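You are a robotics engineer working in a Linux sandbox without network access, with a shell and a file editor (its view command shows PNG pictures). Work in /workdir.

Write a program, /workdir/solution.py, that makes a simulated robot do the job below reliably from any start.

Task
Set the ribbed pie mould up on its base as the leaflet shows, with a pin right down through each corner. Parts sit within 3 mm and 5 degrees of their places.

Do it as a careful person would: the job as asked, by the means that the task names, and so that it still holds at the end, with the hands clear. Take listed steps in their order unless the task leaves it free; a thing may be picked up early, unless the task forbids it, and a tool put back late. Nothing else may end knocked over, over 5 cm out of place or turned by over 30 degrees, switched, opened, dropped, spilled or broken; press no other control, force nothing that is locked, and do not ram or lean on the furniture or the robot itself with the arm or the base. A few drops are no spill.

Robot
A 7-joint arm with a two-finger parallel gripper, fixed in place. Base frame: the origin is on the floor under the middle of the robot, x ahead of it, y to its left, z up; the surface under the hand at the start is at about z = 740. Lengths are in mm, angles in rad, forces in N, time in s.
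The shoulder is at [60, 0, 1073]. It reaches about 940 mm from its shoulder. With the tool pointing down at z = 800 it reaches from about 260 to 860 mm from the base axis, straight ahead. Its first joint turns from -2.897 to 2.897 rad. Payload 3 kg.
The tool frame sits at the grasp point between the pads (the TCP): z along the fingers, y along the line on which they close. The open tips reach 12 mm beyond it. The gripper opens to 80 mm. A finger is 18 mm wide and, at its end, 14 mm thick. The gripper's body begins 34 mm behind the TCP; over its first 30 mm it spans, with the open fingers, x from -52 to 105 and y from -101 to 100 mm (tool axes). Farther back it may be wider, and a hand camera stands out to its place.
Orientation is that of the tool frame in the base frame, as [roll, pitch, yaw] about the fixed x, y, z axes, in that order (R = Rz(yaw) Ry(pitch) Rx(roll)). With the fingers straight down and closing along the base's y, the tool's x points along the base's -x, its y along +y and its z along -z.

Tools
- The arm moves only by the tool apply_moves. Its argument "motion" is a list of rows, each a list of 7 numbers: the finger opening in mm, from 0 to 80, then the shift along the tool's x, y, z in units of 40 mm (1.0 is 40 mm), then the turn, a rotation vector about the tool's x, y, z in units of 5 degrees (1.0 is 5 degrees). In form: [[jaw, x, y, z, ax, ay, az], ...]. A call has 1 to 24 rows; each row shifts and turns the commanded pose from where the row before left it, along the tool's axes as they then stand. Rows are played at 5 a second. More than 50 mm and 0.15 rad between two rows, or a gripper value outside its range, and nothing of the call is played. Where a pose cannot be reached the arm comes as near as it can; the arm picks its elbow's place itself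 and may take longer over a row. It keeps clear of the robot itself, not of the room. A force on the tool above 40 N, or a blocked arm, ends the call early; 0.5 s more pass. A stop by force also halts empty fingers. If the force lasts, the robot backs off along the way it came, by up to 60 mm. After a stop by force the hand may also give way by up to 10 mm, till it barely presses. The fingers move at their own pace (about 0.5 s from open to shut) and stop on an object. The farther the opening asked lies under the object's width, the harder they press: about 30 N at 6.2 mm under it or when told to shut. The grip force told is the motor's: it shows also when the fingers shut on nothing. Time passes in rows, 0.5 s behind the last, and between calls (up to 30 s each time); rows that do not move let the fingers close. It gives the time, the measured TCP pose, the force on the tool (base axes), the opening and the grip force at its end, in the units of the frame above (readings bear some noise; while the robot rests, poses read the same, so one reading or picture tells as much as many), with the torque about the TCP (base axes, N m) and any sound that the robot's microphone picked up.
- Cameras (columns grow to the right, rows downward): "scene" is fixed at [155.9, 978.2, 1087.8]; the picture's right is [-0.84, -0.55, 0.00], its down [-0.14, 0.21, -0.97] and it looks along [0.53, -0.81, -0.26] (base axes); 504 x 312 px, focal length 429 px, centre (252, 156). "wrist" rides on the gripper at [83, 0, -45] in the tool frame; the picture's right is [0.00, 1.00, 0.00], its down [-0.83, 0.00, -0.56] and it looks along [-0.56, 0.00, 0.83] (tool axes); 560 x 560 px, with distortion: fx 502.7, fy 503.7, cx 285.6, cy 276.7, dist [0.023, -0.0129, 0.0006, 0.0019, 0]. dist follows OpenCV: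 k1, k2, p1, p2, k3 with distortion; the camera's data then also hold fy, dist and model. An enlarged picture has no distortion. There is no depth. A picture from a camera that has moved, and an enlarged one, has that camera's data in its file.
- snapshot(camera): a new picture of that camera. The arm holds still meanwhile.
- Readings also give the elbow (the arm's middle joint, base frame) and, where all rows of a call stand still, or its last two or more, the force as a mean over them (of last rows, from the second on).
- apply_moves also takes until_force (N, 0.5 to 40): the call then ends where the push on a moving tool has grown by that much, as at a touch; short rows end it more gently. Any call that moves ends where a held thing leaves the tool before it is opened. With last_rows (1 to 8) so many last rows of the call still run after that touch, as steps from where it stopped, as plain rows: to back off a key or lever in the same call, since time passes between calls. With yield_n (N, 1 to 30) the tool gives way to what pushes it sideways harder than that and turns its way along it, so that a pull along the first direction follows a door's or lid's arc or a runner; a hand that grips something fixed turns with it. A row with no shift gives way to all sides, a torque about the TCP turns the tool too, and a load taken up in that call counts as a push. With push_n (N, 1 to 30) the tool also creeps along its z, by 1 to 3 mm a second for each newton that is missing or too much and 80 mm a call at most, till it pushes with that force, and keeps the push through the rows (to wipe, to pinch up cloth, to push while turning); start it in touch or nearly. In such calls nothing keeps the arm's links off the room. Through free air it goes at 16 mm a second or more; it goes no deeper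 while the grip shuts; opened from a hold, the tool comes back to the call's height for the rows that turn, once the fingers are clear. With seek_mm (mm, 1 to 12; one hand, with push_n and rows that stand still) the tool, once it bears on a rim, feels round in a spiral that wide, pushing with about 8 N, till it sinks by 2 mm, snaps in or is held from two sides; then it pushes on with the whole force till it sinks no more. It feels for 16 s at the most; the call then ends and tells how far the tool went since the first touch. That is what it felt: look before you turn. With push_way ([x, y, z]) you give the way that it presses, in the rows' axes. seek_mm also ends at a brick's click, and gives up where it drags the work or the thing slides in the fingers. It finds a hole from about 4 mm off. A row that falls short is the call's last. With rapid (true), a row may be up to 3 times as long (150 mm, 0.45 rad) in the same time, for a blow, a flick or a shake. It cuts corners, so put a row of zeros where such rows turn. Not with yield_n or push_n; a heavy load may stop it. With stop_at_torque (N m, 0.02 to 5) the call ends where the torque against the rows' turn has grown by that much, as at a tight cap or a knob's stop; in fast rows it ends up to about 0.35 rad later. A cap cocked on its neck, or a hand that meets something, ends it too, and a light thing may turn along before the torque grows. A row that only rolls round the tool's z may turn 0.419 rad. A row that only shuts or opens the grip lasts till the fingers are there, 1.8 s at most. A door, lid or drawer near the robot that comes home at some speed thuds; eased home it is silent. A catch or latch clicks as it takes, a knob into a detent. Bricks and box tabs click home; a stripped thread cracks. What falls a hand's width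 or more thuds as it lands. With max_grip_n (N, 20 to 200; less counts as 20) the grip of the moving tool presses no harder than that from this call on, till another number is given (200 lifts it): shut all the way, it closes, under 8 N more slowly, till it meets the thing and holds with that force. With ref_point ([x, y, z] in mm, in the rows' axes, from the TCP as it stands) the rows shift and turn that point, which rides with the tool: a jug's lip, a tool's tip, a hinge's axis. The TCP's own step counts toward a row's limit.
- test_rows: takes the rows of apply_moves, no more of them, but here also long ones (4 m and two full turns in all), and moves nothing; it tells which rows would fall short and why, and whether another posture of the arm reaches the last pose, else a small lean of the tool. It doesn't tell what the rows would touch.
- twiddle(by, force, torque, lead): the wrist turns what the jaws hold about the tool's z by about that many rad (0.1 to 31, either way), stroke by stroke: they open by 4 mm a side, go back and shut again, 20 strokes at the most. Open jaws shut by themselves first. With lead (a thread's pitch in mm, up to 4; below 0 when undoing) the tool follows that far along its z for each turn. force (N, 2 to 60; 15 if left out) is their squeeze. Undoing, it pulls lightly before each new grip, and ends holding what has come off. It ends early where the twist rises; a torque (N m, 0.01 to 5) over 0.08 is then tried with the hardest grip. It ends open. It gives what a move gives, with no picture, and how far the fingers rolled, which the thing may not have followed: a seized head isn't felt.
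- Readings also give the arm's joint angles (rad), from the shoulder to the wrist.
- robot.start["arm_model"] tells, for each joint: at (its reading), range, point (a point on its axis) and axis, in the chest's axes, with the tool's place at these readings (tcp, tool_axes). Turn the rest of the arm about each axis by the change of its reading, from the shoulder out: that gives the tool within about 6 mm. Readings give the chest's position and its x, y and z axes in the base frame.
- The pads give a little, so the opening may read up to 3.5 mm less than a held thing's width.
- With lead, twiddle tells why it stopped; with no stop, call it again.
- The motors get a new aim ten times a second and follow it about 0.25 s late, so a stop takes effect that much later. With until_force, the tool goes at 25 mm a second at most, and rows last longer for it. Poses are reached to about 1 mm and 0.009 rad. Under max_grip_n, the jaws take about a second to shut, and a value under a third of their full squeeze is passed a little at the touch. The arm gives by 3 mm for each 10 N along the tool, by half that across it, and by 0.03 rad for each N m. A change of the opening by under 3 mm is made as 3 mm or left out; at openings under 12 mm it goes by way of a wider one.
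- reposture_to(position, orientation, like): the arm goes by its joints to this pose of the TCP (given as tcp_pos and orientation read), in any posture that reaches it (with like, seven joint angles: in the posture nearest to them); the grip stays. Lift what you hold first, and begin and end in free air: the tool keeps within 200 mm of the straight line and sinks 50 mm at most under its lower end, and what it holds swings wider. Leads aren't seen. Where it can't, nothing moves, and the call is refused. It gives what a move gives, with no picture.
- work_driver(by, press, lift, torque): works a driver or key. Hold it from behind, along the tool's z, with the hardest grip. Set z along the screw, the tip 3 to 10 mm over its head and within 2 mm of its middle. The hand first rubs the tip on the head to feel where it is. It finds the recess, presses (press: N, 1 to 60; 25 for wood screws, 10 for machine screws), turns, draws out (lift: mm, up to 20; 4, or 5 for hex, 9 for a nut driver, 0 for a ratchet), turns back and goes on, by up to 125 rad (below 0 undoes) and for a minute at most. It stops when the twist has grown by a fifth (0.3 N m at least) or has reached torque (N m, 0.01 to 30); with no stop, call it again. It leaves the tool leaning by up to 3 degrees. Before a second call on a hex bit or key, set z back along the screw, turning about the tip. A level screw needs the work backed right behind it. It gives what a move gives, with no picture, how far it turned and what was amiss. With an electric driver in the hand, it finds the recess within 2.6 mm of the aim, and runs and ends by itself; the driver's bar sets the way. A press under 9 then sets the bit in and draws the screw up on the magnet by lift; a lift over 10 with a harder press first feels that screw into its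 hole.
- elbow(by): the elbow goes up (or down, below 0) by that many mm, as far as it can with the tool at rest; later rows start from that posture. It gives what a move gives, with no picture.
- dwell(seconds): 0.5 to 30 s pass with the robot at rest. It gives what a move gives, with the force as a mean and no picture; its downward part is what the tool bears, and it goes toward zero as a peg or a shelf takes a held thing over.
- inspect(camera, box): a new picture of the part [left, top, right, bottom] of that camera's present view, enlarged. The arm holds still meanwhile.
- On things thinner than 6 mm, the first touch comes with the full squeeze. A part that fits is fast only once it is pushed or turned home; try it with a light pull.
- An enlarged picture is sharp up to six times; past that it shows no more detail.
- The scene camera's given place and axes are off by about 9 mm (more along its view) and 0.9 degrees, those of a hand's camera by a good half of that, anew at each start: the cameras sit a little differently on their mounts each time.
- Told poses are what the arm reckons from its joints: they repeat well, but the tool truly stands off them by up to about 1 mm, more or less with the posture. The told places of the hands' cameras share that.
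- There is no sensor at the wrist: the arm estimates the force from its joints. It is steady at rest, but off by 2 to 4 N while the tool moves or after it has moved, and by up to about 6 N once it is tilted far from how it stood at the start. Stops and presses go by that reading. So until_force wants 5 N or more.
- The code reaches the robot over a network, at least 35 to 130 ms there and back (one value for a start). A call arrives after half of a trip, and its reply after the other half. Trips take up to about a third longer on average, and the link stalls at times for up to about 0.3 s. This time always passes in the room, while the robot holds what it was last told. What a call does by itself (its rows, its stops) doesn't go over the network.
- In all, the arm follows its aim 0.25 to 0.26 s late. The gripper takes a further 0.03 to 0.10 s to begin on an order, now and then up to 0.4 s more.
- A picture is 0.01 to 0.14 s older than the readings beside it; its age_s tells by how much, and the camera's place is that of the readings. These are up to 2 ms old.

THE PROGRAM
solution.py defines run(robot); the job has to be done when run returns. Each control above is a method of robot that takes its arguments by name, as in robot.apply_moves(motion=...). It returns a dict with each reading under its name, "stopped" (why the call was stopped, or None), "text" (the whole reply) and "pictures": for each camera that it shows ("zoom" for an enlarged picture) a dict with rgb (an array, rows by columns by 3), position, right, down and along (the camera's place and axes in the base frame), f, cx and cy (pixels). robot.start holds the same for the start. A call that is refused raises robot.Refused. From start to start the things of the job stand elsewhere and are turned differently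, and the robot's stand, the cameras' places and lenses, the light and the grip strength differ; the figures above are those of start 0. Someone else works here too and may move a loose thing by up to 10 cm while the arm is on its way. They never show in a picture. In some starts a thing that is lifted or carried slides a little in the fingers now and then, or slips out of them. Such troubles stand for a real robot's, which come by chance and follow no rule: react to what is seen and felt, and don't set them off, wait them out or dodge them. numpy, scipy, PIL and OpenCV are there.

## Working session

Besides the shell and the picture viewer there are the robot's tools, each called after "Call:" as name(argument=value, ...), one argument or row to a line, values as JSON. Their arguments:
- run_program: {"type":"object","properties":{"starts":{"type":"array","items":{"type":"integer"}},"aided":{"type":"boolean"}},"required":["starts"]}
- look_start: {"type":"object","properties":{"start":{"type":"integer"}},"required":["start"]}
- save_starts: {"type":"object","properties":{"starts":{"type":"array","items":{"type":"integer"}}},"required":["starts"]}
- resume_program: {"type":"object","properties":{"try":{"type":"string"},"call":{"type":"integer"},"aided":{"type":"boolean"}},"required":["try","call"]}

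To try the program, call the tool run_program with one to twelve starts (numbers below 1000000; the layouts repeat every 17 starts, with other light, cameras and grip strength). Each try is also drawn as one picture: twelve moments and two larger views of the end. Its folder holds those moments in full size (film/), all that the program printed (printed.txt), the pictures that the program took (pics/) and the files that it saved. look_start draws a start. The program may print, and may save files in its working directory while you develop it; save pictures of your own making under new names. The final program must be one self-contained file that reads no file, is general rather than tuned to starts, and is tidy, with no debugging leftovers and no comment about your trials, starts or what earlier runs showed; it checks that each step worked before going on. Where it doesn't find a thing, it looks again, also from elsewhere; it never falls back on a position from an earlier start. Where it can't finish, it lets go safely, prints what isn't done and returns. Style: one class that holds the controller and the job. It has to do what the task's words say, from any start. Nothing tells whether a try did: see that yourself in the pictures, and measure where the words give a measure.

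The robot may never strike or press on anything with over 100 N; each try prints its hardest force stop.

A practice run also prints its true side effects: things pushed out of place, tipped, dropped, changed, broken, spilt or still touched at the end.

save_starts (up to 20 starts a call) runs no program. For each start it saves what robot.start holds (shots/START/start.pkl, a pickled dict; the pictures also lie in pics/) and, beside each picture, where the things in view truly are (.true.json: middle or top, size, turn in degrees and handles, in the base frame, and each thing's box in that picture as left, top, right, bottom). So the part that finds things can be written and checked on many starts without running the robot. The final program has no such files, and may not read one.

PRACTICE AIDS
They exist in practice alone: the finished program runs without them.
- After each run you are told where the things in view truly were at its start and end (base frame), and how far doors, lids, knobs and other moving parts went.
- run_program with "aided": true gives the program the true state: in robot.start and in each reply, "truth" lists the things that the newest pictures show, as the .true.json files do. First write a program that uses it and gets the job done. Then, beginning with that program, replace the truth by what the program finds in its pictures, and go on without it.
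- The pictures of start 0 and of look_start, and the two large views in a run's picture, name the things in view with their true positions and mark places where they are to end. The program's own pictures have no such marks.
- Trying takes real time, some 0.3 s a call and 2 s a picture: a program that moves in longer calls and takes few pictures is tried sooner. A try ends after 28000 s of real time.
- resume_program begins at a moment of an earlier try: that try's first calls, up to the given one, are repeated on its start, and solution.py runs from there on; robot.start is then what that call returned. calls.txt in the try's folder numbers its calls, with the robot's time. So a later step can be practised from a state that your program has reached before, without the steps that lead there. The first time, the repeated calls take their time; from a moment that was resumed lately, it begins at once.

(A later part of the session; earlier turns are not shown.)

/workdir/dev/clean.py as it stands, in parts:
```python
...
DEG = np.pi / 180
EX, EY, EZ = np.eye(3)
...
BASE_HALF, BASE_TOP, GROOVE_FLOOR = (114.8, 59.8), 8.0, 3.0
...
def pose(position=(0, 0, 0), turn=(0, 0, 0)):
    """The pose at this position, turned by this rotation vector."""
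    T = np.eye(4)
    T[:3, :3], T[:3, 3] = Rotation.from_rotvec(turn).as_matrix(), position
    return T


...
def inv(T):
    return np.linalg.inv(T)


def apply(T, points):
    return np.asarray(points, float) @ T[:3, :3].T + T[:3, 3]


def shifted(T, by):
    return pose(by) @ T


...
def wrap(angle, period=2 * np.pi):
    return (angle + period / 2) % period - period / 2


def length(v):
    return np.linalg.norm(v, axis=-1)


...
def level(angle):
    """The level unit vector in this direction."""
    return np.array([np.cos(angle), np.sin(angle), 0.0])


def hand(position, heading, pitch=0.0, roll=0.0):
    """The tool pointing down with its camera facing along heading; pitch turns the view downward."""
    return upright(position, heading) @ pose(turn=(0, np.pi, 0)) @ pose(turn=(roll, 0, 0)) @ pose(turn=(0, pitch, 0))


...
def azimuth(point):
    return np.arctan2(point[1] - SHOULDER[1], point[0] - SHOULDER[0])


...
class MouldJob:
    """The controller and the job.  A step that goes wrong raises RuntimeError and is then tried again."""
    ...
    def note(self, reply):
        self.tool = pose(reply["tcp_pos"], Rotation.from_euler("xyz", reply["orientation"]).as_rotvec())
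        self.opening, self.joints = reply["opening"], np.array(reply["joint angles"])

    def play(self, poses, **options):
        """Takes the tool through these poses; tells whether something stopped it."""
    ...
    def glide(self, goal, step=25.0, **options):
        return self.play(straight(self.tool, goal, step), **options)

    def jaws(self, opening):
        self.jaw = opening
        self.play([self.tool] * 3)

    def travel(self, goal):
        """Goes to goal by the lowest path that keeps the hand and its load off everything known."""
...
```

```bash
cd /workdir && grep "^  #\|^>" runs/012_start3/trace.txt | sed -E 's/F \[[^]]*\] op [0-9.]+ //' | grep "travel\|^>" | cut -c1-130 | head -90
```

```text
> calibrate
  #2 t2.6 travel<look_at rows 10 [462.7, 174.0, 1048.2] q [0.9, -0.3, -0.5, 2.3, -0.1, 1.2, 0.1]  
  #4 t4.1 travel<calibrate rows 4 [386.4, 239.7, 1038.3] q [1.0, -0.4, -0.4, 2.6, -0.2, 1.0, 0.4]  
  #6 t6.9 travel<calibrate rows 11 [491.3, 281.6, 1036.8] q [0.9, -0.0, -0.3, 2.2, 0.1, 1.0, 1.3]  
  #8 t10.2 travel<calibrate rows 13 [592.3, 143.0, 1013.0] q [0.7, 0.4, -0.4, 1.7, 0.1, 1.5, -0.2]  
  #10 t12.1 travel<calibrate rows 6 [454.5, 269.2, 1032.9] q [0.9, -0.1, -0.3, 2.2, 0.0, 1.2, 0.2]  
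  #12 t15.3 travel<calibrate rows 12 [641.5, 125.1, 1036.7] q [0.7, 0.2, -0.4, 1.9, -0.1, 1.1, -1.4]  
  #14 t18.1 travel<calibrate rows 11 [570.8, 208.1, 1040.7] q [0.7, -0.1, -0.3, 2.3, -0.5, 0.7, -1.9]  
> survey
  #16 t22.0 travel<sweep rows 14 [161.0, 386.0, 1071.1] q [1.1, -0.3, 0.2, 2.4, 0.1, 1.3, -0.1]  
  #18 t24.8 travel<sweep rows 7 [360.8, 264.9, 1072.0] q [0.8, -0.3, -0.1, 2.4, -0.0, 1.3, 0.0]  
  #20 t27.0 travel<sweep rows 8 [459.4, 35.9, 1073.1] q [0.5, -0.3, -0.4, 2.4, -0.1, 1.3, 0.1]  
  #22 t29.2 travel<sweep rows 7 [410.2, -192.4, 1073.7] q [0.2, -0.4, -0.6, 2.4, -0.2, 1.3, 0.2]  
  #24 t32.2 travel<sweep rows 8 [667.5, -230.6, 1073.1] q [0.1, 0.4, -0.6, 1.5, 0.2, 1.3, -0.2]  
  #26 t34.3 travel<sweep rows 7 [710.2, 14.4, 1072.6] q [0.4, 0.4, -0.5, 1.5, 0.2, 1.3, -0.1]  
  #28 t36.4 travel<sweep rows 7 [658.0, 256.0, 1074.4] q [0.7, 0.4, -0.3, 1.5, 0.1, 1.3, -0.1]  
  #30 t38.5 travel<sweep rows 7 [517.5, 461.2, 1073.6] q [0.9, 0.4, -0.2, 1.5, 0.1, 1.3, -0.0]  
  #32 t41.3 travel<sweep rows 7 [312.8, 599.9, 1073.7] q [1.1, 0.4, 0.0, 1.5, -0.0, 1.3, 0.0]  
> pick end
> review end
> plan_grip end
  #34 t51.9 travel<look_at rows 19 [477.6, 42.5, 1037.5] q [0.6, -0.2, -0.5, 2.3, -0.1, 1.3, 0.1]  
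> plan_grip end
  #36 t57.0 travel<pick rows 18 [525.9, 46.7, 880.2] q [0.8, 0.1, -0.6, 2.5, 0.2, 0.5, -1.7]  
> put_wall
  #45 t67.6 travel<hover rows 6 [639.0, 175.6, 873.0] q [0.9, 0.5, -0.6, 2.0, 0.4, 0.7, -1.1]  
> release
> check end
  #57 t84.0 travel<look_at rows 6 [543.2, 185.3, 981.3] q [1.1, 0.2, -0.7, 2.1, -0.1, 1.1, -0.7]  
> pick end
> review end
> plan_grip end
  #59 t87.4 travel<look_at rows 13 [424.7, -14.1, 1038.4] q [0.8, -0.5, -0.8, 2.5, -0.3, 1.3, 0.3]  
> plan_grip end
  #61 t92.9 travel<pick rows 20 [471.7, -17.5, 880.5] q [1.4, -0.6, -1.6, 2.6, -1.0, 0.8, -1.2]  
> put_wall
  #73 t107.7 travel<hover rows 9 [474.5, 251.4, 872.3] q [2.5, -0.5, -2.0, 2.4, -0.7, 0.7, -0.1]  
> release
> check end
  #86 t124.6 travel<look_at rows 6 [543.5, 186.6, 982.2] q [2.3, -0.5, -1.8, 2.1, -0.7, 1.3, -0.3]  
> pick side
> review side
> plan_grip side
  #88 t127.3 travel<look_at rows 9 [694.2, 296.8, 1031.8] q [2.9, -1.0, -1.9, 1.2, -0.9, 1.6, 0.4]  
> plan_grip side
  #90 t128.8 travel<pick rows 13 [684.7, 321.7, 1031.2] q [2.9, -1.2, -1.6, 1.2, -1.2, 1.8, 0.4]  out of reach, approached as far 
> pick side
> review side
> plan_grip side
  #93 t131.8 travel<look_at rows 6 [684.2, 321.9, 1037.3] q [2.9, -1.2, -1.6, 1.2, -1.2, 1.8, 0.4]  out of reach, approached as fa
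> survey
  #95 t132.8 travel<sweep rows 17 [684.6, 320.5, 1042.0] q [2.9, -1.2, -1.6, 1.2, -1.2, 1.8, 0.4]  out of reach, approached as far
  #97 t133.7 travel<sweep rows 10 [684.7, 319.0, 1047.2] q [2.9, -1.2, -1.6, 1.2, -1.2, 1.8, 0.4]  out of reach, approached as far
  #99 t134.5 travel<sweep rows 11 [685.6, 318.4, 1051.9] q [2.9, -1.2, -1.6, 1.2, -1.2, 1.8, 0.4]  out of reach, approached as far
  #101 t135.4 travel<sweep rows 19 [684.8, 317.6, 1055.9] q [2.9, -1.2, -1.6, 1.2, -1.2, 1.8, 0.4]  out of reach, approached as fa
  #103 t136.2 travel<sweep rows 15 [685.3, 316.1, 1060.0] q [2.9, -1.2, -1.6, 1.2, -1.2, 1.8, 0.4]  out of reach, approached as fa
  #105 t137.1 travel<sweep rows 9 [686.4, 314.8, 1065.0] q [2.9, -1.2, -1.6, 1.2, -1.2, 1.8, 0.4]  out of reach, approached as far
  #107 t137.9 travel<sweep rows 3 [686.2, 314.8, 1069.5] q [2.9, -1.2, -1.6, 1.2, -1.2, 1.8, 0.4]  out of reach, approached as far
  #109 t139.0 travel<sweep rows 7 [684.5, 315.9, 1072.8] q [2.9, -1.2, -1.6, 1.2, -1.2, 1.8, 0.4]  out of reach, approached as far
  #111 t140.0 travel<sweep rows 13 [681.5, 318.5, 1072.9] q [2.9, -1.2, -1.6, 1.2, -1.2, 1.8, 0.4]  out of reach, approached as fa
  #113 t159.3 travel<sweep rows 20 [80.7, 399.0, 1071.4] q [2.5, -0.5, -0.9, 2.4, -0.4, 1.4, 0.4]  
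  #115 t162.1 travel<sweep rows 7 [299.4, 320.9, 1072.8] q [2.1, -0.6, -1.0, 2.3, -0.5, 1.4, 0.4]  
  #117 t164.4 travel<sweep rows 8 [442.0, 116.5, 1072.8] q [1.6, -0.8, -1.1, 2.3, -0.6, 1.5, 0.6]  
  #119 t167.2 travel<sweep rows 7 [445.4, -115.5, 1072.6] q [1.1, -0.9, -1.1, 2.3, -0.7, 1.6, 0.7]  
  #120 t167.9 glide<travel rows 1 [442.0, -116.9, 1073.5] q [1.1, -0.9, -1.1, 2.3, -0.7, 1.6, 0.7]  
  #122 t170.2 travel<sweep rows 8 [702.7, -100.8, 1072.1] q [2.1, -0.9, -1.7, 1.5, -0.8, 1.6, 0.5]  
  #124 t173.0 travel<sweep rows 7 [692.2, 144.5, 1072.7] q [2.4, -0.9, -1.7, 1.5, -0.8, 1.6, 0.5]  
  #125 t174.5 glide<travel rows 1 [692.9, 148.2, 1072.9] q [2.4, -0.9, -1.7, 1.5, -0.8, 1.6, 0.5]  
  #127 t176.8 travel<sweep rows 7 [593.0, 374.4, 1073.2] q [2.8, -0.9, -1.7, 1.5, -0.9, 1.6, 0.5]  
  #129 t177.6 travel<sweep rows 7 [572.4, 401.5, 1073.1] q [2.9, -1.0, -1.6, 1.5, -1.0, 1.7, 0.5]  out of reach, approached as far
  #131 t178.4 travel<sweep rows 13 [571.9, 401.9, 1073.0] q [2.9, -1.1, -1.6, 1.5, -1.0, 1.7, 0.5]  out of reach, approached as fa
> plan_grip side
  #133 t185.3 travel<look_at rows 3 [571.6, 401.9, 1073.4] q [2.9, -1.1, -1.6, 1.5, -1.0, 1.7, 0.5]  out of reach, approached as f
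> plan_grip side
  #135 t187.0 travel<pick rows 12 [573.2, 401.8, 1073.9] q [2.9, -1.1, -1.6, 1.5, -1.0, 1.7, 0.5]  out of reach, approached as far
> pick side
> review side
> plan_grip side
  #138 t190.4 travel<look_at rows 3 [573.2, 401.8, 1073.9] q [2.9, -1.1, -1.6, 1.5, -1.0, 1.7, 0.5]  out of reach, approached as f
> plan_grip side
  #140 t192.1 travel<pick rows 12 [574.6, 401.7, 1073.9] q [2.9, -1.1, -1.6, 1.5, -1.0, 1.7, 0.5]  out of reach, approached as far
> pick side
> review side
> plan_grip side
  #143 t195.3 travel<look_at rows 3 [574.6, 401.7, 1073.9] q [2.9, -1.1, -1.6, 1.5, -1.0, 1.7, 0.5]  out of reach, approached as f
> plan_grip side
  #145 t197.1 travel<pick rows 12 [576.4, 402.3, 1074.8] q [2.9, -1.1, -1.6, 1.5, -1.0, 1.7, 0.5]  out of reach, approached as far
```

```bash
cd /workdir && grep -n "TRUTH\|^> put\|seat\|inhand" runs/012_start6/trace.txt | cut -c1-120 | tail -52; sed -n '/put_pin/,$p' runs/012_start6/trace.txt | sed -E 's/ q \[[^]]*\]//' | cut -c1-170 | head -64
```

```text
102:  TRUTH mould end [590.0, 84.0, 774.0] -2.0 0
106:  seat [0.42, -0.24, 0.65] -0.49 tilt [-0.19, 0.04]
133:> put_wall
137:   inhand truth-est [1.2, 0.0, -1.4] tilt 1 yaw -0.3
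141:  TRUTH mould end [597.0, 264.0, 786.0] 178.0 1
143:   inhand truth-est [0.4, 0.6, 0.0] tilt 1 yaw -0.2
161:  TRUTH mould end [595.0, 264.0, 774.0] 178.0 0
166:  seat [0.36, -0.18, 0.72] -0.48 tilt [-0.2, 0.08]
167:  seat [0.44, 0.51, 0.89] 0.2 tilt [0.04, 0.13]
190:> put_wall
193:   inhand truth-est [0.6, -0.0, 0.3] tilt 1 yaw -0.1
197:  TRUTH mould side [644.0, 176.0, 785.0] -92.0 1
199:   inhand truth-est [0.7, -0.9, 0.1] tilt 1 yaw -0.4
227:  TRUTH mould end [595.0, 293.0, 754.0] 179.0 90
228:  TRUTH mould side [629.0, 175.0, 774.0] -91.0 0
234:  seat [0.13, -0.29, 0.16] -0.54 tilt [-0.06, 0.01]
235:  seat [0.44, 0.51, 0.89] 0.2 tilt [0.04, 0.13]
236:  seat [0.28, -0.25, 0.0] 0.0 tilt [0.0, 0.0]
259:> put_wall
262:   inhand truth-est [0.4, 0.2, 0.4] tilt 0 yaw 0.1
266:  TRUTH mould side [543.0, 176.0, 787.0] -92.0 1
268:   inhand truth-est [1.4, -0.7, 0.5] tilt 1 yaw -0.5
291:  TRUTH mould side [557.0, 176.0, 774.0] -92.0 0
298:  seat [-0.03, -0.28, 0.05] -0.26 tilt [-0.01, 0.0]
299:  seat [0.44, 0.51, 0.89] 0.2 tilt [0.04, 0.13]
300:  seat [1.62, -1.1, -0.87] -0.23 tilt [0.05, -0.1]
301:  seat [0.69, 0.05, 0.41] -0.16 tilt [0.04, 0.01]
327:> put_pin
330:   inhand truth-est [0.8, -0.3, 0.4] tilt 0 yaw -0.3
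335:   inhand truth-est [1.4, 0.4, -0.1] tilt 0 yaw -0.3
353:  TRUTH brass ring pin [626.0, 85.0, 787.0] -91.0 2
361:  seat [-0.25, 0.31, -0.06] 0.51 tilt [-0.0, -0.0]
362:  seat [0.44, 0.51, 0.89] 0.2 tilt [0.04, 0.13]
363:  seat [1.62, -1.1, -0.87] -0.23 tilt [0.05, -0.1]
364:  seat [1.1, 0.06, 0.6] -0.2 tilt [0.04, 0.06]
365:  seat [1.96, -0.02, -0.01] 0.0 tilt [0.0, 0.0]
391:> put_pin
394:   inhand truth-est [0.4, 0.5, 0.7] tilt 0 yaw -0.1
399:   inhand truth-est [0.4, 0.5, 0.9] tilt 0 yaw 0.4
420:  TRUTH brass ring pin [554.0, 86.0, 787.0] -92.0 1
429:  seat [0.37, 0.34, 0.15] 0.25 tilt [-0.04, 0.0]
430:  seat [0.44, 0.51, 0.89] 0.2 tilt [0.04, 0.13]
431:  seat [1.62, -1.1, -0.87] -0.23 tilt [0.05, -0.1]
432:  seat [1.01, 0.01, 0.61] -0.14 tilt [0.05, 0.08]
433:  seat [1.99, -0.02, 0.16] 0.0 tilt [0.0, 0.0]
434:  seat [1.62, -0.02, -1.33] 0.0 tilt [0.0, 0.0]
462:> put_pin
465:   inhand truth-est [-0.1, -0.2, 0.1] tilt 0 yaw -0.4
470:   inhand truth-est [0.2, 0.1, 0.2] tilt 0 yaw 0.2
484:   inhand truth-est [-1.5, -0.7, 0.4] tilt 3 yaw -0.3
500:   inhand truth-est [-1.3, -0.5, 1.3] tilt 3 yaw 0.4
514:   inhand truth-est [-0.1, -0.1, 1.8] tilt 0 yaw 0.4
> put_pin
  #170 t255.4 travel<hover rows 6 [626.5, 81.8, 923.1] F [2.3, 0.7, 1.4] op 4.4  
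  look v50 #171
   inhand truth-est [0.8, -0.3, 0.4] tilt 0 yaw -0.3
   fit measure v50 shaft_outline sup 0.94 n 81 d [0.0, -0.02, -0.16] [-0.31, 0.35, -0.0] doubt [0.47, 0.13, 0.65]
   fit track_base v50 box_outline sup 1.00 n 87 d [0.29, 0.99, 0.06] [0.0, 0.0, -0.02] doubt [0.13, 0.09, 0.34]
  #172 t256.6 glide<put_pin rows 3 [626.0, 83.4, 896.8] F [1.4, 0.2, 0.2] op 4.4  
  look v51 #173
   inhand truth-est [1.4, 0.4, -0.1] tilt 0 yaw -0.3
   fit measure v51 shaft_outline sup 0.78 n 81 d [0.05, -0.19, -0.01] [0.21, -0.15, 0.0] doubt [0.47, 0.14, 0.66]
   fit track_base v51 box_outline sup 1.00 n 81 d [-0.21, -0.15, -0.12] [0.0, 0.0, 0.01] doubt [0.13, 0.1, 0.3]
   fit put_pin v51 mouth_outline sup 0.76 n 85 d [2.19, -0.24, 0.06] [0.0, 0.0, -0.0] doubt [0.21, 0.08, 0.29]
  #174 t257.9 settle<settle rows 3 [626.8, 84.7, 889.6] F [1.3, -0.1, 1.9] op 4.4  
   settled [[0.12, 0.03, 0.72]]
   height 67.52 xy [-0.22, -0.49]
  #175 t262.6 glide<put_pin rows 21 [626.8, 84.6, 826.8] F [2.0, -0.1, 0.9] op 4.4  
   height 4.71 xy [-0.33, -0.49]
  #176 t264.7 glide<put_pin rows 10 [626.6, 84.7, 822.3] F [1.1, -1.8, 0.6] op 4.4 STOP stopped in row 8: the force on the tool changed by as much a 
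   height 0.22 xy [-0.23, -0.29]
> release
  #177 t265.4 glide<release rows 1 [626.5, 84.9, 823.3] F [1.3, -2.3, -0.2] op 4.4  
  #178 t266.8 jaws<release rows 3 [626.5, 85.1, 823.4] F [1.6, -0.8, 0.9] op 16.4  
  #179 t268.1 glide<release rows 4 [626.6, 85.2, 853.2] F [0.3, 1.1, 0.3] op 16.4  
  #180 t269.3 glide<release rows 3 [627.2, 84.7, 903.5] F [1.5, 1.4, -1.1] op 16.4  
> check pin
  #181 t272.8 travel<look_at rows 14 [520.7, 169.6, 955.0] F [0.2, 0.8, -1.0] op 80.0  
  TRUTH brass ring pin [626.0, 85.0, 787.0] -91.0 2
  look v52 #182
   fit track_base v52 box_outline sup 0.94 n 72 d [-0.13, -1.0, 0.07] [0.0, 0.0, 0.01] doubt [0.18, 0.16, 0.35]
   fit check v52 wall_outline sup 0.78 n 49 d [0.31, 0.25, -0.06] [-0.0, -0.0, 0.51] doubt [0.62, 0.39, 0.8]
   fit check v52 wall_outline sup 0.12 n 51 d [0.24, 0.04, -0.17] [0.01, 0.02, 0.18] doubt [0.7, 0.49, 0.78]
   fit check v52 wall_outline sup 0.28 n 264 d [-0.34, 0.3, -0.47] [-0.03, 0.01, 0.18] doubt [0.25, 0.5, 0.45]
   fit check v52 wall_outline sup 0.60 n 351 d [1.1, 0.06, 0.6] [-0.06, 0.04, -0.2] doubt [0.1, 0.25, 0.16]
   fit check v52 ring_outline sup 0.53 n 62 d [1.96, -0.02, -0.01] [0.0, 0.0, 0.0] doubt [0.25, 0.48, 0.48]
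  seat [-0.25, 0.31, -0.06] 0.51 tilt [-0.0, -0.0]
  seat [0.44, 0.51, 0.89] 0.2 tilt [0.04, 0.13]
  seat [1.62, -1.1, -0.87] -0.23 tilt [0.05, -0.1]
  seat [1.1, 0.06, 0.6] -0.2 tilt [0.04, 0.06]
  seat [1.96, -0.02, -0.01] 0.0 tilt [0.0, 0.0]
> pick pin
> review pin
  #183 t275.8 travel<look_at rows 8 [757.6, 69.0, 986.7] F [1.2, 0.8, 0.6] op 80.0  
  look v53 #184
   fit pins_in v53 ring_outline sup 0.00 n 62 d [0.0, 0.0, 0.0] [0.0, 0.0, 0.0] doubt [3.0, 2.0, 0.5]
   fit pins_in v53 ring_outline sup 0.52 n 62 d [1.39, -0.09, -0.01] [0.0, 0.0, 0.38] doubt [0.21, 0.41, 0.49]
   fit pins_in v53 ring_outline sup 0.60 n 62 d [1.52, -1.21, 0.06] [0.0, 0.0, 1.09] doubt [0.2, 0.41, 0.48]
   fit pins_in v53 ring_outline sup 0.60 n 62 d [1.32, 0.24, -0.04] [0.0, 0.0, 0.99] doubt [0.24, 0.41, 0.49]
  loose [('pin', [818.0, 28.0, 822.0]), ('pin', [836.0, 69.0, 822.0]), ('pin', [854.0, 110.0, 822.0])] leaflet True
> plan_grip pin
  grip [818.0, 28.0, 822.0] [0.0, 0.0, 3.0] lean [0.0, -0.0, 0.0] reach 41.23
  #185 t280.8 travel<pick rows 14 [818.6, 29.3, 915.6] F [2.5, -1.1, -0.7] op 23.6  
  look v54 #186
   fit remeasure v54 box_outline sup 0.65 n 108 d [-0.21, 1.25, 1.33] [0.0, 0.0, 0.13] doubt [0.12, 0.06, 0.42]
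  #187 t283.8 glide<pick rows 5 [816.9, 28.8, 856.4] F [2.6, -1.4, 1.3] op 23.6  
  look v55 #188
   fit remeasure v55 box_outline sup 0.67 n 96 d [-0.15, 0.11, -0.7] [0.0, 0.0, -0.01] doubt [0.12, 0.06, 0.16]
  #189 t285.6 glide<pick rows 3 [816.4, 28.1, 826.4] F [0.9, 0.0, 0.5] op 23.6  
  look v56 #190
   fit remeasure v56 box_outline sup 0.77 n 65 d [-0.24, -0.11, -0.79] [0.0, 0.0, -0.0] doubt [0.1, 0.06, 0.17]
  #191 t286.9 settle<settle rows 3 [816.7, 27.3, 825.6] F [1.3, 1.9, -0.7] op 23.6  
   settled [[0.01, -0.34, 0.27]]
  #192 t288.2 jaws<pick rows 3 [816.6, 27.3, 825.5] F [1.2, 1.9, -0.7] op 4.4  
  #193 t289.6 glide<pick rows 4 [816.6, 27.8, 860.6] F [2.1, 0.3, 0.7] op 4.4  
  #194 t290.7 glide<pick rows 3 [816.9, 31.1, 929.6] F [0.5, 1.5, -2.0] op 4.4  
```

```bash
cd /workdir && sed -n 190,236p runs/012_start6/trace.txt | sed -E 's/ q \[[^]]*\]//' | cut -c1-170; sed -n '/^> put_wall/,$p' runs/012_start10/trace.txt | sed -E 's/ q \[[^]]*\]//' | cut -c1-170 | grep -B12 -A3 "left the tool"; grep -B8 -A22 "left the tool" runs/012_start12/trace.txt | sed -E 's/ q \[[^]]*\]//' | cut -c1-170
```

```text
> put_wall
  #104 t161.3 travel<hover rows 7 [642.8, 142.7, 873.4] F [1.2, 1.5, -0.6] op 3.4  
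  look v36 #105
   inhand truth-est [0.6, -0.0, 0.3] tilt 1 yaw -0.1
   fit measure v36 wall_outline sup 0.70 n 184 d [0.05, 0.76, 0.31] [0.53, -0.03, 0.26] doubt [0.2, 0.11, 0.3]
   fit track_base v36 box_outline sup 0.98 n 49 d [1.27, 1.55, -0.52] [0.0, 0.0, 0.18] doubt [0.97, 0.15, 0.35]
  #106 t164.8 glide<put_wall rows 6 [642.3, 145.3, 802.8] F [2.2, 1.5, 0.4] op 3.4  
  TRUTH mould side [644.0, 176.0, 785.0] -92.0 1
  look v37 #107
   inhand truth-est [0.7, -0.9, 0.1] tilt 1 yaw -0.4
   fit measure v37 wall_outline sup 0.75 n 180 d [0.37, -0.88, 0.05] [-0.35, -0.16, -0.29] doubt [0.15, 0.12, 0.3]
   fit track_base v37 box_outline sup 1.00 n 12 d [-0.0, 0.16, 0.05] [0.0, 0.0, 0.03] doubt [4.0, 0.3, 0.64]
  #108 t166.1 settle<settle rows 3 [642.7, 143.6, 799.5] F [1.6, 0.7, -0.7] op 3.4  
  #109 t167.3 settle<settle rows 3 [641.3, 144.0, 799.3] F [1.7, 3.1, 0.5] op 3.4  
  #110 t168.4 settle<settle rows 3 [641.5, 144.6, 800.1] F [1.4, 0.3, 0.8] op 3.4  
  #111 t169.6 settle<settle rows 3 [641.8, 144.3, 799.6] F [0.3, 0.5, -0.8] op 3.4  
  #112 t170.7 settle<settle rows 3 [641.8, 144.1, 799.6] F [0.9, 0.4, -1.0] op 3.4  
  #113 t171.9 settle<settle rows 3 [641.9, 143.9, 799.3] F [3.2, -0.2, -0.7] op 3.4  
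   settled [[0.39, -0.37, -0.22], [-0.19, -0.36, -0.34]]
  #114 t174.2 glide<put_wall rows 8 [627.4, 144.5, 799.5] F [2.6, -0.5, -0.2] op 3.4  
  #115 t175.3 settle<settle rows 3 [628.1, 144.5, 799.1] F [0.7, -2.8, -0.3] op 3.4  
  #116 t176.5 settle<settle rows 3 [627.4, 143.7, 801.5] F [1.0, -2.2, 2.1] op 3.4  
  #117 t177.6 settle<settle rows 3 [627.4, 143.7, 799.2] F [0.7, -4.8, 4.0] op 3.4  
  #118 t178.8 settle<settle rows 3 [628.2, 146.3, 799.7] F [2.2, -0.9, -0.3] op 3.4  
  #119 t179.9 settle<settle rows 3 [627.5, 144.1, 798.4] F [1.8, 1.0, -0.3] op 3.4  
  #120 t181.1 settle<settle rows 3 [627.3, 144.6, 798.9] F [1.6, 2.5, -1.4] op 3.4  
   settled [[-0.42, 0.04, -0.56], [-1.0, 0.06, -0.86]]
   height 7.29 xy [0.03, 0.71]
  #121 t184.1 glide<put_wall rows 13 [627.6, 145.1, 791.8] F [1.9, 1.4, 1.5] op 3.4 STOP stopped in row 12: the force on the tool changed by as much  
   height 0.19 xy [0.54, 0.03]
> release
  #122 t184.9 glide<release rows 1 [627.5, 144.3, 792.6] F [2.9, 0.6, 0.1] op 3.4  
  #123 t186.2 jaws<release rows 3 [627.4, 144.4, 792.6] F [2.8, 0.7, 1.1] op 16.4  
  #124 t187.6 glide<release rows 4 [627.7, 144.9, 822.9] F [1.9, -0.7, 0.5] op 16.4  
  #125 t188.7 glide<release rows 3 [627.5, 144.4, 872.8] F [1.8, 1.6, 0.3] op 16.4  
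> check side
  #126 t192.7 travel<look_at rows 17 [568.6, 168.4, 968.1] F [1.6, 0.3, -1.4] op 80.0  
  TRUTH mould end [595.0, 293.0, 754.0] 179.0 90
  TRUTH mould side [629.0, 175.0, 774.0] -91.0 0
  look v38 #127
   fit track_base v38 box_outline sup 0.93 n 92 d [-1.18, -1.14, 0.11] [0.0, 0.0, -0.17] doubt [0.15, 0.09, 0.35]
   fit check v38 wall_outline sup 0.75 n 152 d [-0.29, -0.13, 0.16] [-0.06, 0.01, -0.54] doubt [0.29, 0.38, 0.89]
   fit check v38 wall_outline sup 0.13 n 155 d [0.69, -0.2, -0.21] [0.01, 0.02, -0.16] doubt [0.33, 0.57, 0.87]
   fit check v38 wall_outline sup 0.28 n 307 d [0.84, 1.33, 0.29] [-0.01, 0.04, 0.28] doubt [0.24, 0.39, 0.46]
  seat [0.13, -0.29, 0.16] -0.54 tilt [-0.06, 0.01]
  seat [0.44, 0.51, 0.89] 0.2 tilt [0.04, 0.13]
  seat [0.28, -0.25, 0.0] 0.0 tilt [0.0, 0.0]
  #66 t97.0 glide<pick rows 6 [545.4, 122.1, 819.0] F [0.0, -0.3, 1.1] op 23.9  
  look v27 #67
   fit remeasure v27 wall_outline sup 0.64 n 287 d [0.33, 0.06, 0.17] [0.0, 0.0, -0.03] doubt [0.1, 0.03, 0.17]
  #68 t99.0 glide<pick rows 3 [544.8, 122.4, 789.8] F [0.6, 0.5, 1.8] op 23.9  
  look v28 #69
   fit remeasure v28 wall_outline sup 0.67 n 241 d [0.19, -0.08, -0.04] [0.0, 0.0, 0.04] doubt [0.1, 0.04, 0.12]
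  #70 t100.3 settle<settle rows 3 [545.3, 121.7, 789.2] F [1.1, 0.7, 1.6] op 23.9  
   settled [[0.1, -0.21, -0.46]]
  #71 t101.7 jaws<pick rows 3 [545.3, 121.8, 789.3] F [1.1, 0.7, 1.8] op 3.4  
  #72 t103.0 glide<pick rows 4 [545.1, 121.5, 824.5] F [1.3, 0.4, 0.9] op 3.4  
  #73 t104.0 glide<pick rows 2 [545.3, 121.8, 874.4] F [-0.7, 0.4, 0.1] op 3.4  
> put_wall
  #74 t106.2 travel<hover rows 7 [787.8, 182.8, 870.0] F [1.0, 0.2, 1.1] op 0.0 STOP stopped in row 7: the held thing left the tool; the commande 
! put_wall: the end slipped out of the fingers
  #75 t107.5 jaws<run rows 3 [787.8, 182.8, 870.0] F [0.9, 0.2, 1.0] op 23.9  
  #76 t108.3 glide<run rows 1 [787.6, 182.6, 879.3] F [0.2, -0.2, 1.1] op 23.9  
  look v48 #158
   fit remeasure v48 box_outline sup 0.64 n 87 d [0.02, 0.24, -1.11] [0.0, 0.0, 0.28] doubt [0.16, 0.07, 0.3]
  #159 t238.6 glide<pick rows 3 [718.7, -115.6, 826.4] F [-0.1, -1.1, 0.1] op 24.3  
  look v49 #160
   fit remeasure v49 box_outline sup 0.82 n 38 d [0.38, -0.07, -0.34] [0.0, 0.0, -0.16] doubt [0.15, 0.2, 0.23]
  #161 t239.8 settle<settle rows 3 [719.8, -115.1, 825.9] F [-1.0, -1.1, 0.3] op 24.3  
   settled [[0.28, -0.14, -0.48]]
  #162 t241.2 jaws<pick rows 3 [719.8, -115.1, 826.1] F [-1.3, -1.2, 0.5] op 4.3  
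  #163 t242.5 glide<pick rows 4 [720.2, -114.3, 860.7] F [-1.3, -0.2, -0.5] op 0.0 STOP stopped in row 4: the held thing left the tool; the commande 
! pick: the pin slipped out of the fingers
  #164 t243.9 jaws<run rows 3 [720.0, -114.3, 860.8] F [-1.4, 0.1, -0.4] op 23.9  
  #165 t244.7 glide<run rows 1 [719.6, -114.3, 879.1] F [-0.7, -0.2, -1.1] op 23.9  
> pick pin
> review pin
  #166 t248.5 travel<look_at rows 15 [643.8, -52.9, 991.6] F [-1.5, 0.8, 0.1] op 79.9  
  look v50 #167
   fit pins_in v50 ring_outline sup 0.45 n 62 d [2.56, -0.16, -0.06] [0.0, 0.0, 2.25] doubt [0.26, 0.41, 0.49]
   fit pins_in v50 ring_outline sup 0.61 n 62 d [1.57, -0.36, -0.03] [0.0, 0.0, 1.26] doubt [0.23, 0.41, 0.49]
   fit pins_in v50 ring_outline sup 0.58 n 62 d [1.61, -1.51, 0.05] [0.0, 0.0, 1.31] doubt [0.19, 0.41, 0.48]
   fit pins_in v50 ring_outline sup 0.48 n 62 d [1.44, -0.4, 0.01] [0.0, 0.0, 0.62] doubt [0.28, 0.42, 0.49]
  loose [('pin', [720.0, -113.0, 822.0]), ('pin', [722.0, -69.0, 822.0]), ('pin', [723.0, -24.0, 822.0]), ('pin', [725.0, 20.0, 822.0])] leaflet True
> plan_grip pin
  grip [720.0, -113.0, 822.0] [0.0, 0.0, 3.0] lean [0.0, -0.0, 0.0] reach 133.05
  #168 t261.8 travel<pick rows 14 [721.0, -109.4, 914.7] F [-1.4, 1.1, -1.1] op 24.1  
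  look v51 #169
   fit remeasure v51 box_outline sup 0.62 n 108 d [-1.02, 0.37, 2.57] [0.0, 0.0, -0.06] doubt [0.18, 0.07, 0.46]
  #170 t264.7 glide<pick rows 5 [718.7, -112.8, 857.5] F [0.3, 1.1, 1.5] op 24.1  
  look v52 #171
   fit remeasure v52 box_outline sup 0.61 n 87 d [0.2, 0.02, -1.08] [0.0, 0.0, 0.23] doubt [0.15, 0.07, 0.3]
  #172 t266.6 glide<pick rows 3 [719.2, -114.6, 826.7] F [-0.4, -0.1, 1.3] op 24.1  
  look v53 #173
```

```bash
cd /workdir && cat > dev/x1.py <<'E'

def run(robot):
    J = MouldJob(robot)
    def truth(near):
        t = robot.snapshot(camera='wrist')['truth'] + robot.snapshot(camera='scene')['truth']
        return min((x for x in t if 'mould' in x['name'] and 'base' not in x['name']), key=lambda x: length(np.array(x['centre']) - near))
    def say(tag, x): print(tag, x['centre'], x['yaw'], x['tilt'], np.round(J.tool[:3, 3], 1))
    tr = robot.snapshot(camera='scene')['truth']
    for name in ('mould side', 'mould end'):
        x = min((x for x in tr if x['name'] == name), key=lambda x: x['centre'][0]); say('start', x)
        c = np.array(x['centre'], float); yaw = x['yaw'] * DEG
        up = level(yaw + np.pi / 2)
        if up[0] * (1 if name == 'mould side' else -1) > 0: up = -up
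        heading = np.arctan2(up[1], up[0]) + np.pi / 2
        if abs(wrap(heading - azimuth(c) - 45 * DEG)) > np.pi / 2: heading += np.pi
        heading = wrap(heading)
        def pad(contact, alpha, z=9.0):
            """tool pose whose pad on the bead side touches this point"""
            H = hand((0, 0, 0), heading); s = np.sign(H[:3, 1] @ up)
            H = pose(turn=np.cross(EZ, up) * alpha) @ H
            return shifted(H, contact - apply(H, (0, s * J.jaw / 2, z)))
        J.jaw = 0.0
        J.travel(hand(c - 25 * up + 110 * EZ, heading))
        q = J.joints.copy(); like = q.copy(); like[[0, 2, 4]] = azimuth(J.tool[:3, 3]), 0, 0
        r = robot.reposture_to(position=J.tool[:3, 3].tolist(), orientation=Rotation.from_matrix(J.tool[:3, :3]).as_euler('xyz').tolist(), like=like.tolist())
        J.note(r); print('repost', q, like, J.joints, r['time_s'], r['text'][:200])
        J.glide(hand(c - 25 * up + 35 * EZ, heading)); J.glide(hand(c + 10 * up + 35 * EZ, heading), 4); J.glide(shifted(J.tool, 60 * EZ))
        J.jaw = 80.0
        for alpha in (0, 15, 25):
            x = truth(c); say('lying', x)
            if x['tilt'] < 80: break
            c = np.array(x['centre'], float); up = level(x['yaw'] * DEG + np.pi / 2) * np.sign(level(x['yaw'] * DEG + np.pi / 2) @ up)
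            heading = heading + wrap(x['yaw'] * DEG - heading, np.pi)
            pivot = np.r_[c[:2], 740] - 30.9 * up
            a = alpha * DEG; n = -up * np.cos(a) + EZ * np.sin(a)
            def bead(phi): return pivot + 60.2 * (up * np.cos(phi) + EZ * np.sin(phi)) - 1.8 * n
            T = pad(bead(6.2 * DEG) + 6 * up, a)
            J.glide(shifted(T, 40 * EZ)); J.glide(shifted(T, 8 * EZ)); J.glide(shifted(T, -6 * EZ), 1, until_force=6)
            dz = J.tool[2, 3] - T[2, 3]; print('touch', dz)
            lift = (dz + 1.2) * EZ
            J.glide(shifted(T, lift), 1)
            J.glide(shifted(T, lift - 8 * up), 1)
            say('pushed', truth(c))
            last = 6.2
            for stop in (20, 45):
                J.play([shifted(pad(bead(p * DEG), a), lift - (2 + 0.4 * (p - 6.2)) * up) for p in np.linspace(last, stop, 10)[1:]]); last = stop
                x = truth(c); say(f'a{alpha} phi{stop}', x)
            if x['tilt'] < 80:
                J.play([shifted(pad(bead(p * DEG), a * (93 - p) / 48), lift - 17.5 * up) for p in np.linspace(45, 93, 16)[1:]])
                x = truth(c); say(f'a{alpha} end', x)
                J.glide(shifted(J.tool, 6 * up)); J.glide(shifted(J.tool, 60 * EZ)); say('after', truth(c)); break
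            J.glide(shifted(J.tool, 30 * EZ))
        J.glide(shifted(J.tool, 100 * EZ))
E
cat dev/clean.py dev/x1.py > solution.py
```

```text
(no output)
```

Call:
run_program(
  starts=[0],
  aided=true,
)

```text
start 0: the program ran to its end; ended at 119 s after 109 calls; force stops 0; side effects: none; picture: runs/013_start0/film.png
truly, at the start (base frame, mm): mould base middle [560.0, 241.0, 744.0], turned -21.0 degrees; mould end middle [440.0, 73.0, 771.0], turned -92.0 degrees; mould side middle [533.0, 512.0, 771.0], turned -56.0 degrees; mould end middle [580.0, 19.0, 771.0], turned -94.0 degrees; mould side middle [705.0, 503.0, 771.0], turned -89.0 degrees; brass ring pin middle [675.0, 61.0, 790.0], turned -77.0 degrees; brass ring pin middle [686.0, 18.0, 790.0], turned -77.0 degrees; brass ring pin middle [695.0, -26.0, 790.0], turned -77.0 degrees; brass ring pin middle [706.0, -70.0, 790.0], turned -77.0 degrees
truly, at the end (base frame, mm): mould base middle [560.0, 241.0, 744.0], turned -21.0 degrees; mould end middle [464.0, 72.0, 746.0], turned -92.0 degrees; mould side middle [515.0, 500.0, 746.0], turned -56.0 degrees; mould end middle [580.0, 16.0, 771.0], turned -95.0 degrees; mould side middle [705.0, 503.0, 771.0], turned -89.0 degrees; brass ring pin middle [675.0, 61.0, 790.0], turned -77.0 degrees; brass ring pin middle [686.0, 18.0, 790.0], turned -77.0 degrees; brass ring pin middle [695.0, -26.0, 790.0], turned -77.0 degrees; brass ring pin middle [706.0, -70.0, 790.0], turned -77.0 degrees; pin holder middle [690.0, -6.0, 758.0], turned -77.0 degrees
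start [533.0, 512.0, 771.0] -56.0 0 [ 324.4  456.4 1077.9]
repost [ 0.744  0.747  0.094  1.461 -0.077  0.937 -1.306] [ 0.81777789  0.747       0.          1.461       0.          0.937
 -1.306     ] [ 0.768  0.745  0.063  1.461 -0.051  0.937 -1.319] 5.8 time_s: 5.8
tcp_pos: [552.7, 525.8, 881.0]
orientation: [3.14, 0.002, -0.977]
ft_force: [-1.0, -0.3, -0.6]
moment: [0.02, 0.07, 0.11]
opening: 0.0
grip_force: 22.6
joint angles: [0.768, 0.745, 0.063, 
lying [503.0, 491.0, 746.0] -56.0 90 [524.8 507.  864.9]
touch -3.1015612135025776
pushed [504.0, 492.0, 746.0] -56.0 90 [511.7 496.5 753.3]
a0 phi20 [507.0, 495.0, 746.0] -56.0 90 [520.1 502.6 768.2]
a0 phi45 [507.0, 495.0, 746.0] -56.0 90 [539.2 515.7 788.8]
lying [507.0, 495.0, 746.0] -56.0 90 [539.4 515.8 819.5]
touch 0.7182188269794096
pushed [510.0, 496.0, 746.0] -56.0 90 [513.6 499.  767.6]
a15 phi20 [511.0, 498.0, 746.0] -56.0 90 [521.  504.2 780.5]
a15 phi45 [511.0, 498.0, 746.0] -56.0 90 [540.2 518.2 804.1]
lying [511.0, 498.0, 746.0] -56.0 90 [540.1 516.8 833. ]
touch 3.1976511046729
pushed [514.0, 500.0, 746.0] -56.0 90 [513.9 500.5 775.2]
a25 phi20 [515.0, 500.0, 746.0] -56.0 90 [521.7 505.3 789.1]
a25 phi45 [515.0, 500.0, 746.0] -56.0 90 [541.  518.1 810.9]
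start [440.0, 73.0, 771.0] -92.0 0 [541.7 517.9 940.8]
repost [ 0.382 -0.155 -0.194  2.843 -0.066  0.452 -1.29 ] [ 0.20393424 -0.155       0.          2.843       0.          0.452
 -1.29      ] [ 2.060e-01 -1.540e-01 -2.000e-03  2.843e+00  0.000e+00  4.520e-01
 -1.337e+00] 65.2 time_s: 65.2
tcp_pos: [415.6, 73.1, 881.3]
orientation: [-3.141, 0.002, -1.602]
ft_force: [-1.5, -1.8, 1.0]
moment: [0.33, -0.25, 0.03]
opening: 0.0
grip_force: 23.5
joint angles: [0.206, -0.154, -0.0
lying [479.0, 72.0, 746.0] -92.0 91 [449.5  73.3 865.9]
touch -3.2015612135026004
pushed [476.0, 72.0, 746.0] -92.0 91 [467.6  73.3 753.8]
a0 phi20 [473.0, 72.0, 746.0] -92.0 91 [459.2  72.3 767.9]
a0 phi45 [473.0, 72.0, 746.0] -92.0 91 [434.4  73.6 789.2]
lying [473.0, 72.0, 746.0] -92.0 91 [434.7  73.5 819. ]
touch 0.8182188269794324
pushed [470.0, 72.0, 746.0] -92.0 91 [465.9  71.1 766.8]
a15 phi20 [468.0, 72.0, 746.0] -92.0 91 [455.8  73.4 781.3]
a15 phi45 [468.0, 72.0, 746.0] -92.0 91 [432.7  73.4 803.4]
lying [468.0, 72.0, 746.0] -92.0 91 [432.8  73.2 834.2]
touch 3.3976511046729456
pushed [465.0, 72.0, 746.0] -92.0 91 [465.   72.1 775.4]
a25 phi20 [464.0, 72.0, 746.0] -92.0 91 [455.1  72.  789.5]
a25 phi45 [464.0, 72.0, 746.0] -92.0 91 [430.8  73.4 810.9]
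```

```bash
cd /workdir && tail -2 runs/013_start0/calls.txt | cut -c1-150; cat > dev/x2.py <<'E'

def run(robot):
    J = MouldJob(robot)
    def truth(near, name='mould'):
        t = robot.snapshot(camera='scene')['truth']
        return min((x for x in t if name in x['name'] and ('base' in name or 'base' not in x['name'])), key=lambda x: length(np.array(x['centre']) - near))
    def say(tag, x): print(tag, x['centre'], x['yaw'], x['tilt'], np.round(J.tool[:3, 3], 1), J.opening)
    for c, up, out, pitch in (((515, 500, 746), level((-56 - 90) * DEG), 69, 12), ((464, 72, 746), level(-2 * DEG), 159, 5)):
        c = np.array(c, float)
        b = truth(c, 'base'); say('base', b)
        n = level(out * DEG); edge = np.r_[b['centre'][:2], 740] + n * BASE_HALF[out == 69]
        if out != 69: edge = edge - 10 * np.cross(EZ, n)
        h0 = np.arctan2(up[1], up[0]) + np.pi / 2; h1 = out * DEG + np.pi / 2
        if abs(wrap(h0 - azimuth(c) - 45 * DEG)) + abs(wrap(h1 - azimuth(edge) - 45 * DEG)) > np.pi: h0 += np.pi; h1 += np.pi
        J.jaw = 80.0
        J.travel(hand(c + 150 * EZ, h0)); J.glide(hand(c + 15 * EZ, h0)); J.glide(hand(c, h0), 1, until_force=6); J.glide(shifted(J.tool, 1.5 * EZ)); z = J.tool[2, 3]
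        J.jaws(0.0); say('gripped', truth(c))
        J.glide(shifted(J.tool, 130 * EZ), 15)
        c = edge + n * 80; c[2] = z
        J.travel(hand(c + 130 * EZ, h1)); J.glide(hand(c + 1 * EZ, h1), 10, until_force=10); J.jaws(80.0); J.glide(shifted(J.tool, 130 * EZ)); say('laid', truth(c))
        J.jaw = 0.0
        H = hand((0, 0, 0), out * DEG, pitch * DEG)
        print('tool z', H[:3, 2] @ n)
        if H[:3, 2] @ n > 0: H = hand((0, 0, 0), out * DEG, -pitch * DEG)
        def at(r, h): return shifted(H, edge + n * r + h * EZ - apply(H, (-8.7, 0, 7)))
        J.travel(at(125, 130)); J.glide(at(125, 16)); J.glide(at(125, 0), 1, until_force=6)
        dz = (J.tool[2, 3] - at(125, 0)[2, 3]); print('touch', dz); h = dz + 1.2
        J.glide(at(125, h), 1); J.glide(at(66, h), 4); say('pushed', truth(c))
        for r in (62, 60, 58):
            rep = robot.apply_moves(motion=[[0] + ((inv(J.tool) @ at(r, h))[:3, 3] / 40).tolist() + [0, 0, 0]]); J.note(rep); print(r, rep['ft_force'], np.round(J.tool[:3, 3] - at(r, h)[:3, 3], 1))
        say('base', truth(c, 'base'))
        last = 0
        for stop in (20, 45, 70, 90):
            J.play([at(58 * np.cos(p * DEG) + 6.5 * np.sin(p * DEG) - 1.5 * (p < 60) * p / 20, h + 59 * np.sin(p * DEG) * 0.93) for p in np.linspace(last, stop, 9)[1:]], until_force=20); last = stop
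            say(f'phi{stop}', truth(c))
        J.glide(shifted(J.tool, 8 * n)); J.glide(shifted(J.tool, 80 * EZ)); say('after', truth(c)); say('base', truth(c, 'base'))
E
cat dev/clean.py dev/x2.py > solution.py
```

```text
108 117.6 s apply_moves
109 119.2 s apply_moves
```

Call:
resume_program(
  try="013_start0",
  call=108,
  aided=true,
)

```text
start 0: the program crashed; ended at 118 s after 0 calls; force stops 0; side effects: none; picture: runs/014_start0/film.png
truly, at the start (base frame, mm): mould base middle [560.0, 241.0, 744.0], turned -21.0 degrees; mould end middle [440.0, 73.0, 771.0], turned -92.0 degrees; mould side middle [533.0, 512.0, 771.0], turned -56.0 degrees; mould end middle [580.0, 19.0, 771.0], turned -94.0 degrees; mould side middle [705.0, 503.0, 771.0], turned -89.0 degrees; brass ring pin middle [675.0, 61.0, 790.0], turned -77.0 degrees; brass ring pin middle [686.0, 18.0, 790.0], turned -77.0 degrees; brass ring pin middle [695.0, -26.0, 790.0], turned -77.0 degrees; brass ring pin middle [706.0, -70.0, 790.0], turned -77.0 degrees
truly, at the end (base frame, mm): mould base middle [560.0, 241.0, 744.0], turned -21.0 degrees; mould end middle [464.0, 72.0, 746.0], turned -92.0 degrees; mould side middle [515.0, 500.0, 746.0], turned -56.0 degrees; mould end middle [580.0, 16.0, 771.0], turned -95.0 degrees; mould side middle [705.0, 503.0, 771.0], turned -89.0 degrees; brass ring pin middle [675.0, 61.0, 790.0], turned -77.0 degrees; brass ring pin middle [686.0, 18.0, 790.0], turned -77.0 degrees; brass ring pin middle [695.0, -26.0, 790.0], turned -77.0 degrees; brass ring pin middle [706.0, -70.0, 790.0], turned -77.0 degrees; pin holder middle [690.0, -6.0, 758.0], turned -77.0 degrees
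Traceback (most recent call last):
  File "solution.py", line 1185, in run
    J = MouldJob(robot)
  File "solution.py", line 737, in __init__
    self.camera = inv(self.tool) @ camera_pose(robot.start["pictures"]["wrist"])
                                               ~~~~~~~~~~~~~~~~~~~~~~~^^^^^^^^^
KeyError: 'wrist'
```

```bash
cd /workdir && sed -i 's/^    J = MouldJob(robot)/    robot.start = robot.snapshot(camera="wrist"); J = MouldJob(robot)/' dev/x2.py && cat dev/clean.py dev/x2.py > solution.py
```

```text
(no output)
```

Call:
resume_program(
  try="013_start0",
  call=108,
  aided=true,
)

```text
start 0: the program crashed; ended at 118 s after 1 calls; force stops 0; side effects: none; picture: runs/015_start0/film.png
truly, at the start (base frame, mm): mould base middle [560.0, 241.0, 744.0], turned -21.0 degrees; mould end middle [440.0, 73.0, 771.0], turned -92.0 degrees; mould side middle [533.0, 512.0, 771.0], turned -56.0 degrees; mould end middle [580.0, 19.0, 771.0], turned -94.0 degrees; mould side middle [705.0, 503.0, 771.0], turned -89.0 degrees; brass ring pin middle [675.0, 61.0, 790.0], turned -77.0 degrees; brass ring pin middle [686.0, 18.0, 790.0], turned -77.0 degrees; brass ring pin middle [695.0, -26.0, 790.0], turned -77.0 degrees; brass ring pin middle [706.0, -70.0, 790.0], turned -77.0 degrees
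truly, at the end (base frame, mm): mould base middle [560.0, 241.0, 744.0], turned -21.0 degrees; mould end middle [464.0, 72.0, 746.0], turned -92.0 degrees; mould side middle [515.0, 500.0, 746.0], turned -56.0 degrees; mould end middle [580.0, 16.0, 771.0], turned -95.0 degrees; mould side middle [705.0, 503.0, 771.0], turned -89.0 degrees; brass ring pin middle [675.0, 61.0, 790.0], turned -77.0 degrees; brass ring pin middle [686.0, 18.0, 790.0], turned -77.0 degrees; brass ring pin middle [695.0, -26.0, 790.0], turned -77.0 degrees; brass ring pin middle [706.0, -70.0, 790.0], turned -77.0 degrees; pin holder middle [690.0, -6.0, 758.0], turned -77.0 degrees
Traceback (most recent call last):
  File "solution.py", line 1185, in run
    robot.start = robot.snapshot(camera="wrist"); J = MouldJob(robot)
                                                      ~~~~~~~~^^^^^^^
  File "solution.py", line 734, in __init__
    self.note(robot.start)
    ~~~~~~~~~^^^^^^^^^^^^^
  File "solution.py", line 750, in note
    self.tool = pose(reply["tcp_pos"], Rotation.from_euler("xyz", reply["orientation"]).as_rotvec())
                     ~~~~~^^^^^^^^^^^
KeyError: 'tcp_pos'
```

```bash
cd /workdir && sed -i 's/robot.start = robot.snapshot(camera="wrist")/robot.start = dict(robot.start, pictures=robot.snapshot(camera="wrist")["pictures"])/' dev/x2.py && cat dev/clean.py dev/x2.py > solution.py
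```

```text
(no output)
```

Call:
resume_program(
  try="013_start0",
  call=108,
  aided=true,
)

```text
start 0: the program ran to its end; ended at 230 s after 71 calls; force stops 0; side effects: none; picture: runs/016_start0/film.png
truly, at the start (base frame, mm): mould base middle [560.0, 241.0, 744.0], turned -21.0 degrees; mould end middle [440.0, 73.0, 771.0], turned -92.0 degrees; mould side middle [533.0, 512.0, 771.0], turned -56.0 degrees; mould end middle [580.0, 19.0, 771.0], turned -94.0 degrees; mould side middle [705.0, 503.0, 771.0], turned -89.0 degrees; brass ring pin middle [675.0, 61.0, 790.0], turned -77.0 degrees; brass ring pin middle [686.0, 18.0, 790.0], turned -77.0 degrees; brass ring pin middle [695.0, -26.0, 790.0], turned -77.0 degrees; brass ring pin middle [706.0, -70.0, 790.0], turned -77.0 degrees
truly, at the end (base frame, mm): mould base middle [560.0, 241.0, 744.0], turned -21.0 degrees; mould end middle [427.0, 302.0, 746.0], turned 69.0 degrees; mould side middle [599.0, 332.0, 746.0], turned 163.0 degrees; mould end middle [580.0, 16.0, 771.0], turned -95.0 degrees; mould side middle [705.0, 503.0, 771.0], turned -89.0 degrees; brass ring pin middle [675.0, 61.0, 790.0], turned -77.0 degrees; brass ring pin middle [686.0, 18.0, 790.0], turned -77.0 degrees; pin holder middle [690.0, -6.0, 758.0], turned -77.0 degrees; leaflet middle [884.0, 286.0, 873.0], turned -99.0 degrees
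base [560.0, 241.0, 744.0] -21.0 0 [430.6  73.5 841.4] 79.8
gripped [515.0, 500.0, 746.0] -56.0 90 [515.4 500.7 753.6] 61.6
laid [610.0, 371.0, 746.0] 159.0 90 [610.9 370.2 885.5] 79.8
tool z -0.2079116908177592
touch 10.344135084748814
pushed [603.0, 342.0, 746.0] 163.0 90 [602.7 352.2 761.8] 0.0
62 [0.3, 3.2, 7.7] [0.5 1.  1.6]
60 [-1.2, 3.8, 11.5] [0.3 0.3 1.5]
58 [0.8, 4.7, 12.6] [0.4 1.1 1.6]
base [560.0, 241.0, 744.0] -21.0 0 [600.1 345.5 761.8] 0.0
phi20 [599.0, 332.0, 746.0] 163.0 90 [597.2 339.3 772.9] 0.0
phi45 [599.0, 332.0, 746.0] 163.0 90 [594.  329.1 799.4] 0.0
phi70 [599.0, 332.0, 746.0] 163.0 90 [588.6 315.1 811.4] 0.0
phi90 [599.0, 332.0, 746.0] 163.0 90 [580.3 295.8 815.2] 0.0
after [599.0, 332.0, 746.0] 163.0 90 [583.2 303.5 895. ] 0.0
base [560.0, 241.0, 744.0] -21.0 0 [583.2 303.5 895. ] 0.0
base [560.0, 241.0, 744.0] -21.0 0 [583.2 303.5 895. ] 0.0
gripped [465.0, 72.0, 746.0] -92.0 91 [464.7  71.3 753.6] 61.2
laid [382.0, 319.0, 746.0] 69.0 91 [381.6 318.7 885.5] 80.0
tool z -0.08715574274765807
touch 7.868382151453147
pushed [426.0, 303.0, 746.0] 69.0 98 [402.7 312.  756.9] 0.0
62 [-6.8, 2.2, 3.3] [-1.   0.2  0.7]
60 [-9.3, 1.3, 6.2] [-0.6  0.5  1. ]
58 [-11.1, 2.8, 8.4] [-1.2  1.1  0.9]
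base [560.0, 241.0, 744.0] -21.0 0 [408.6 310.5 757.7] 0.0
phi20 [427.0, 302.0, 746.0] 69.0 91 [415.3 306.2 772.2] 0.0
phi45 [427.0, 302.0, 746.0] 69.0 91 [425.2 303.7 795.5] 0.0
phi70 [427.0, 302.0, 746.0] 69.0 91 [439.6 298.1 808.7] 0.0
phi90 [427.0, 302.0, 746.0] 69.0 91 [457.3 291.2 811.3] 0.0
after [427.0, 302.0, 746.0] 69.0 91 [449.8 294.  891.3] 0.0
base [560.0, 241.0, 744.0] -21.0 0 [449.8 294.  891.3] 0.0
```

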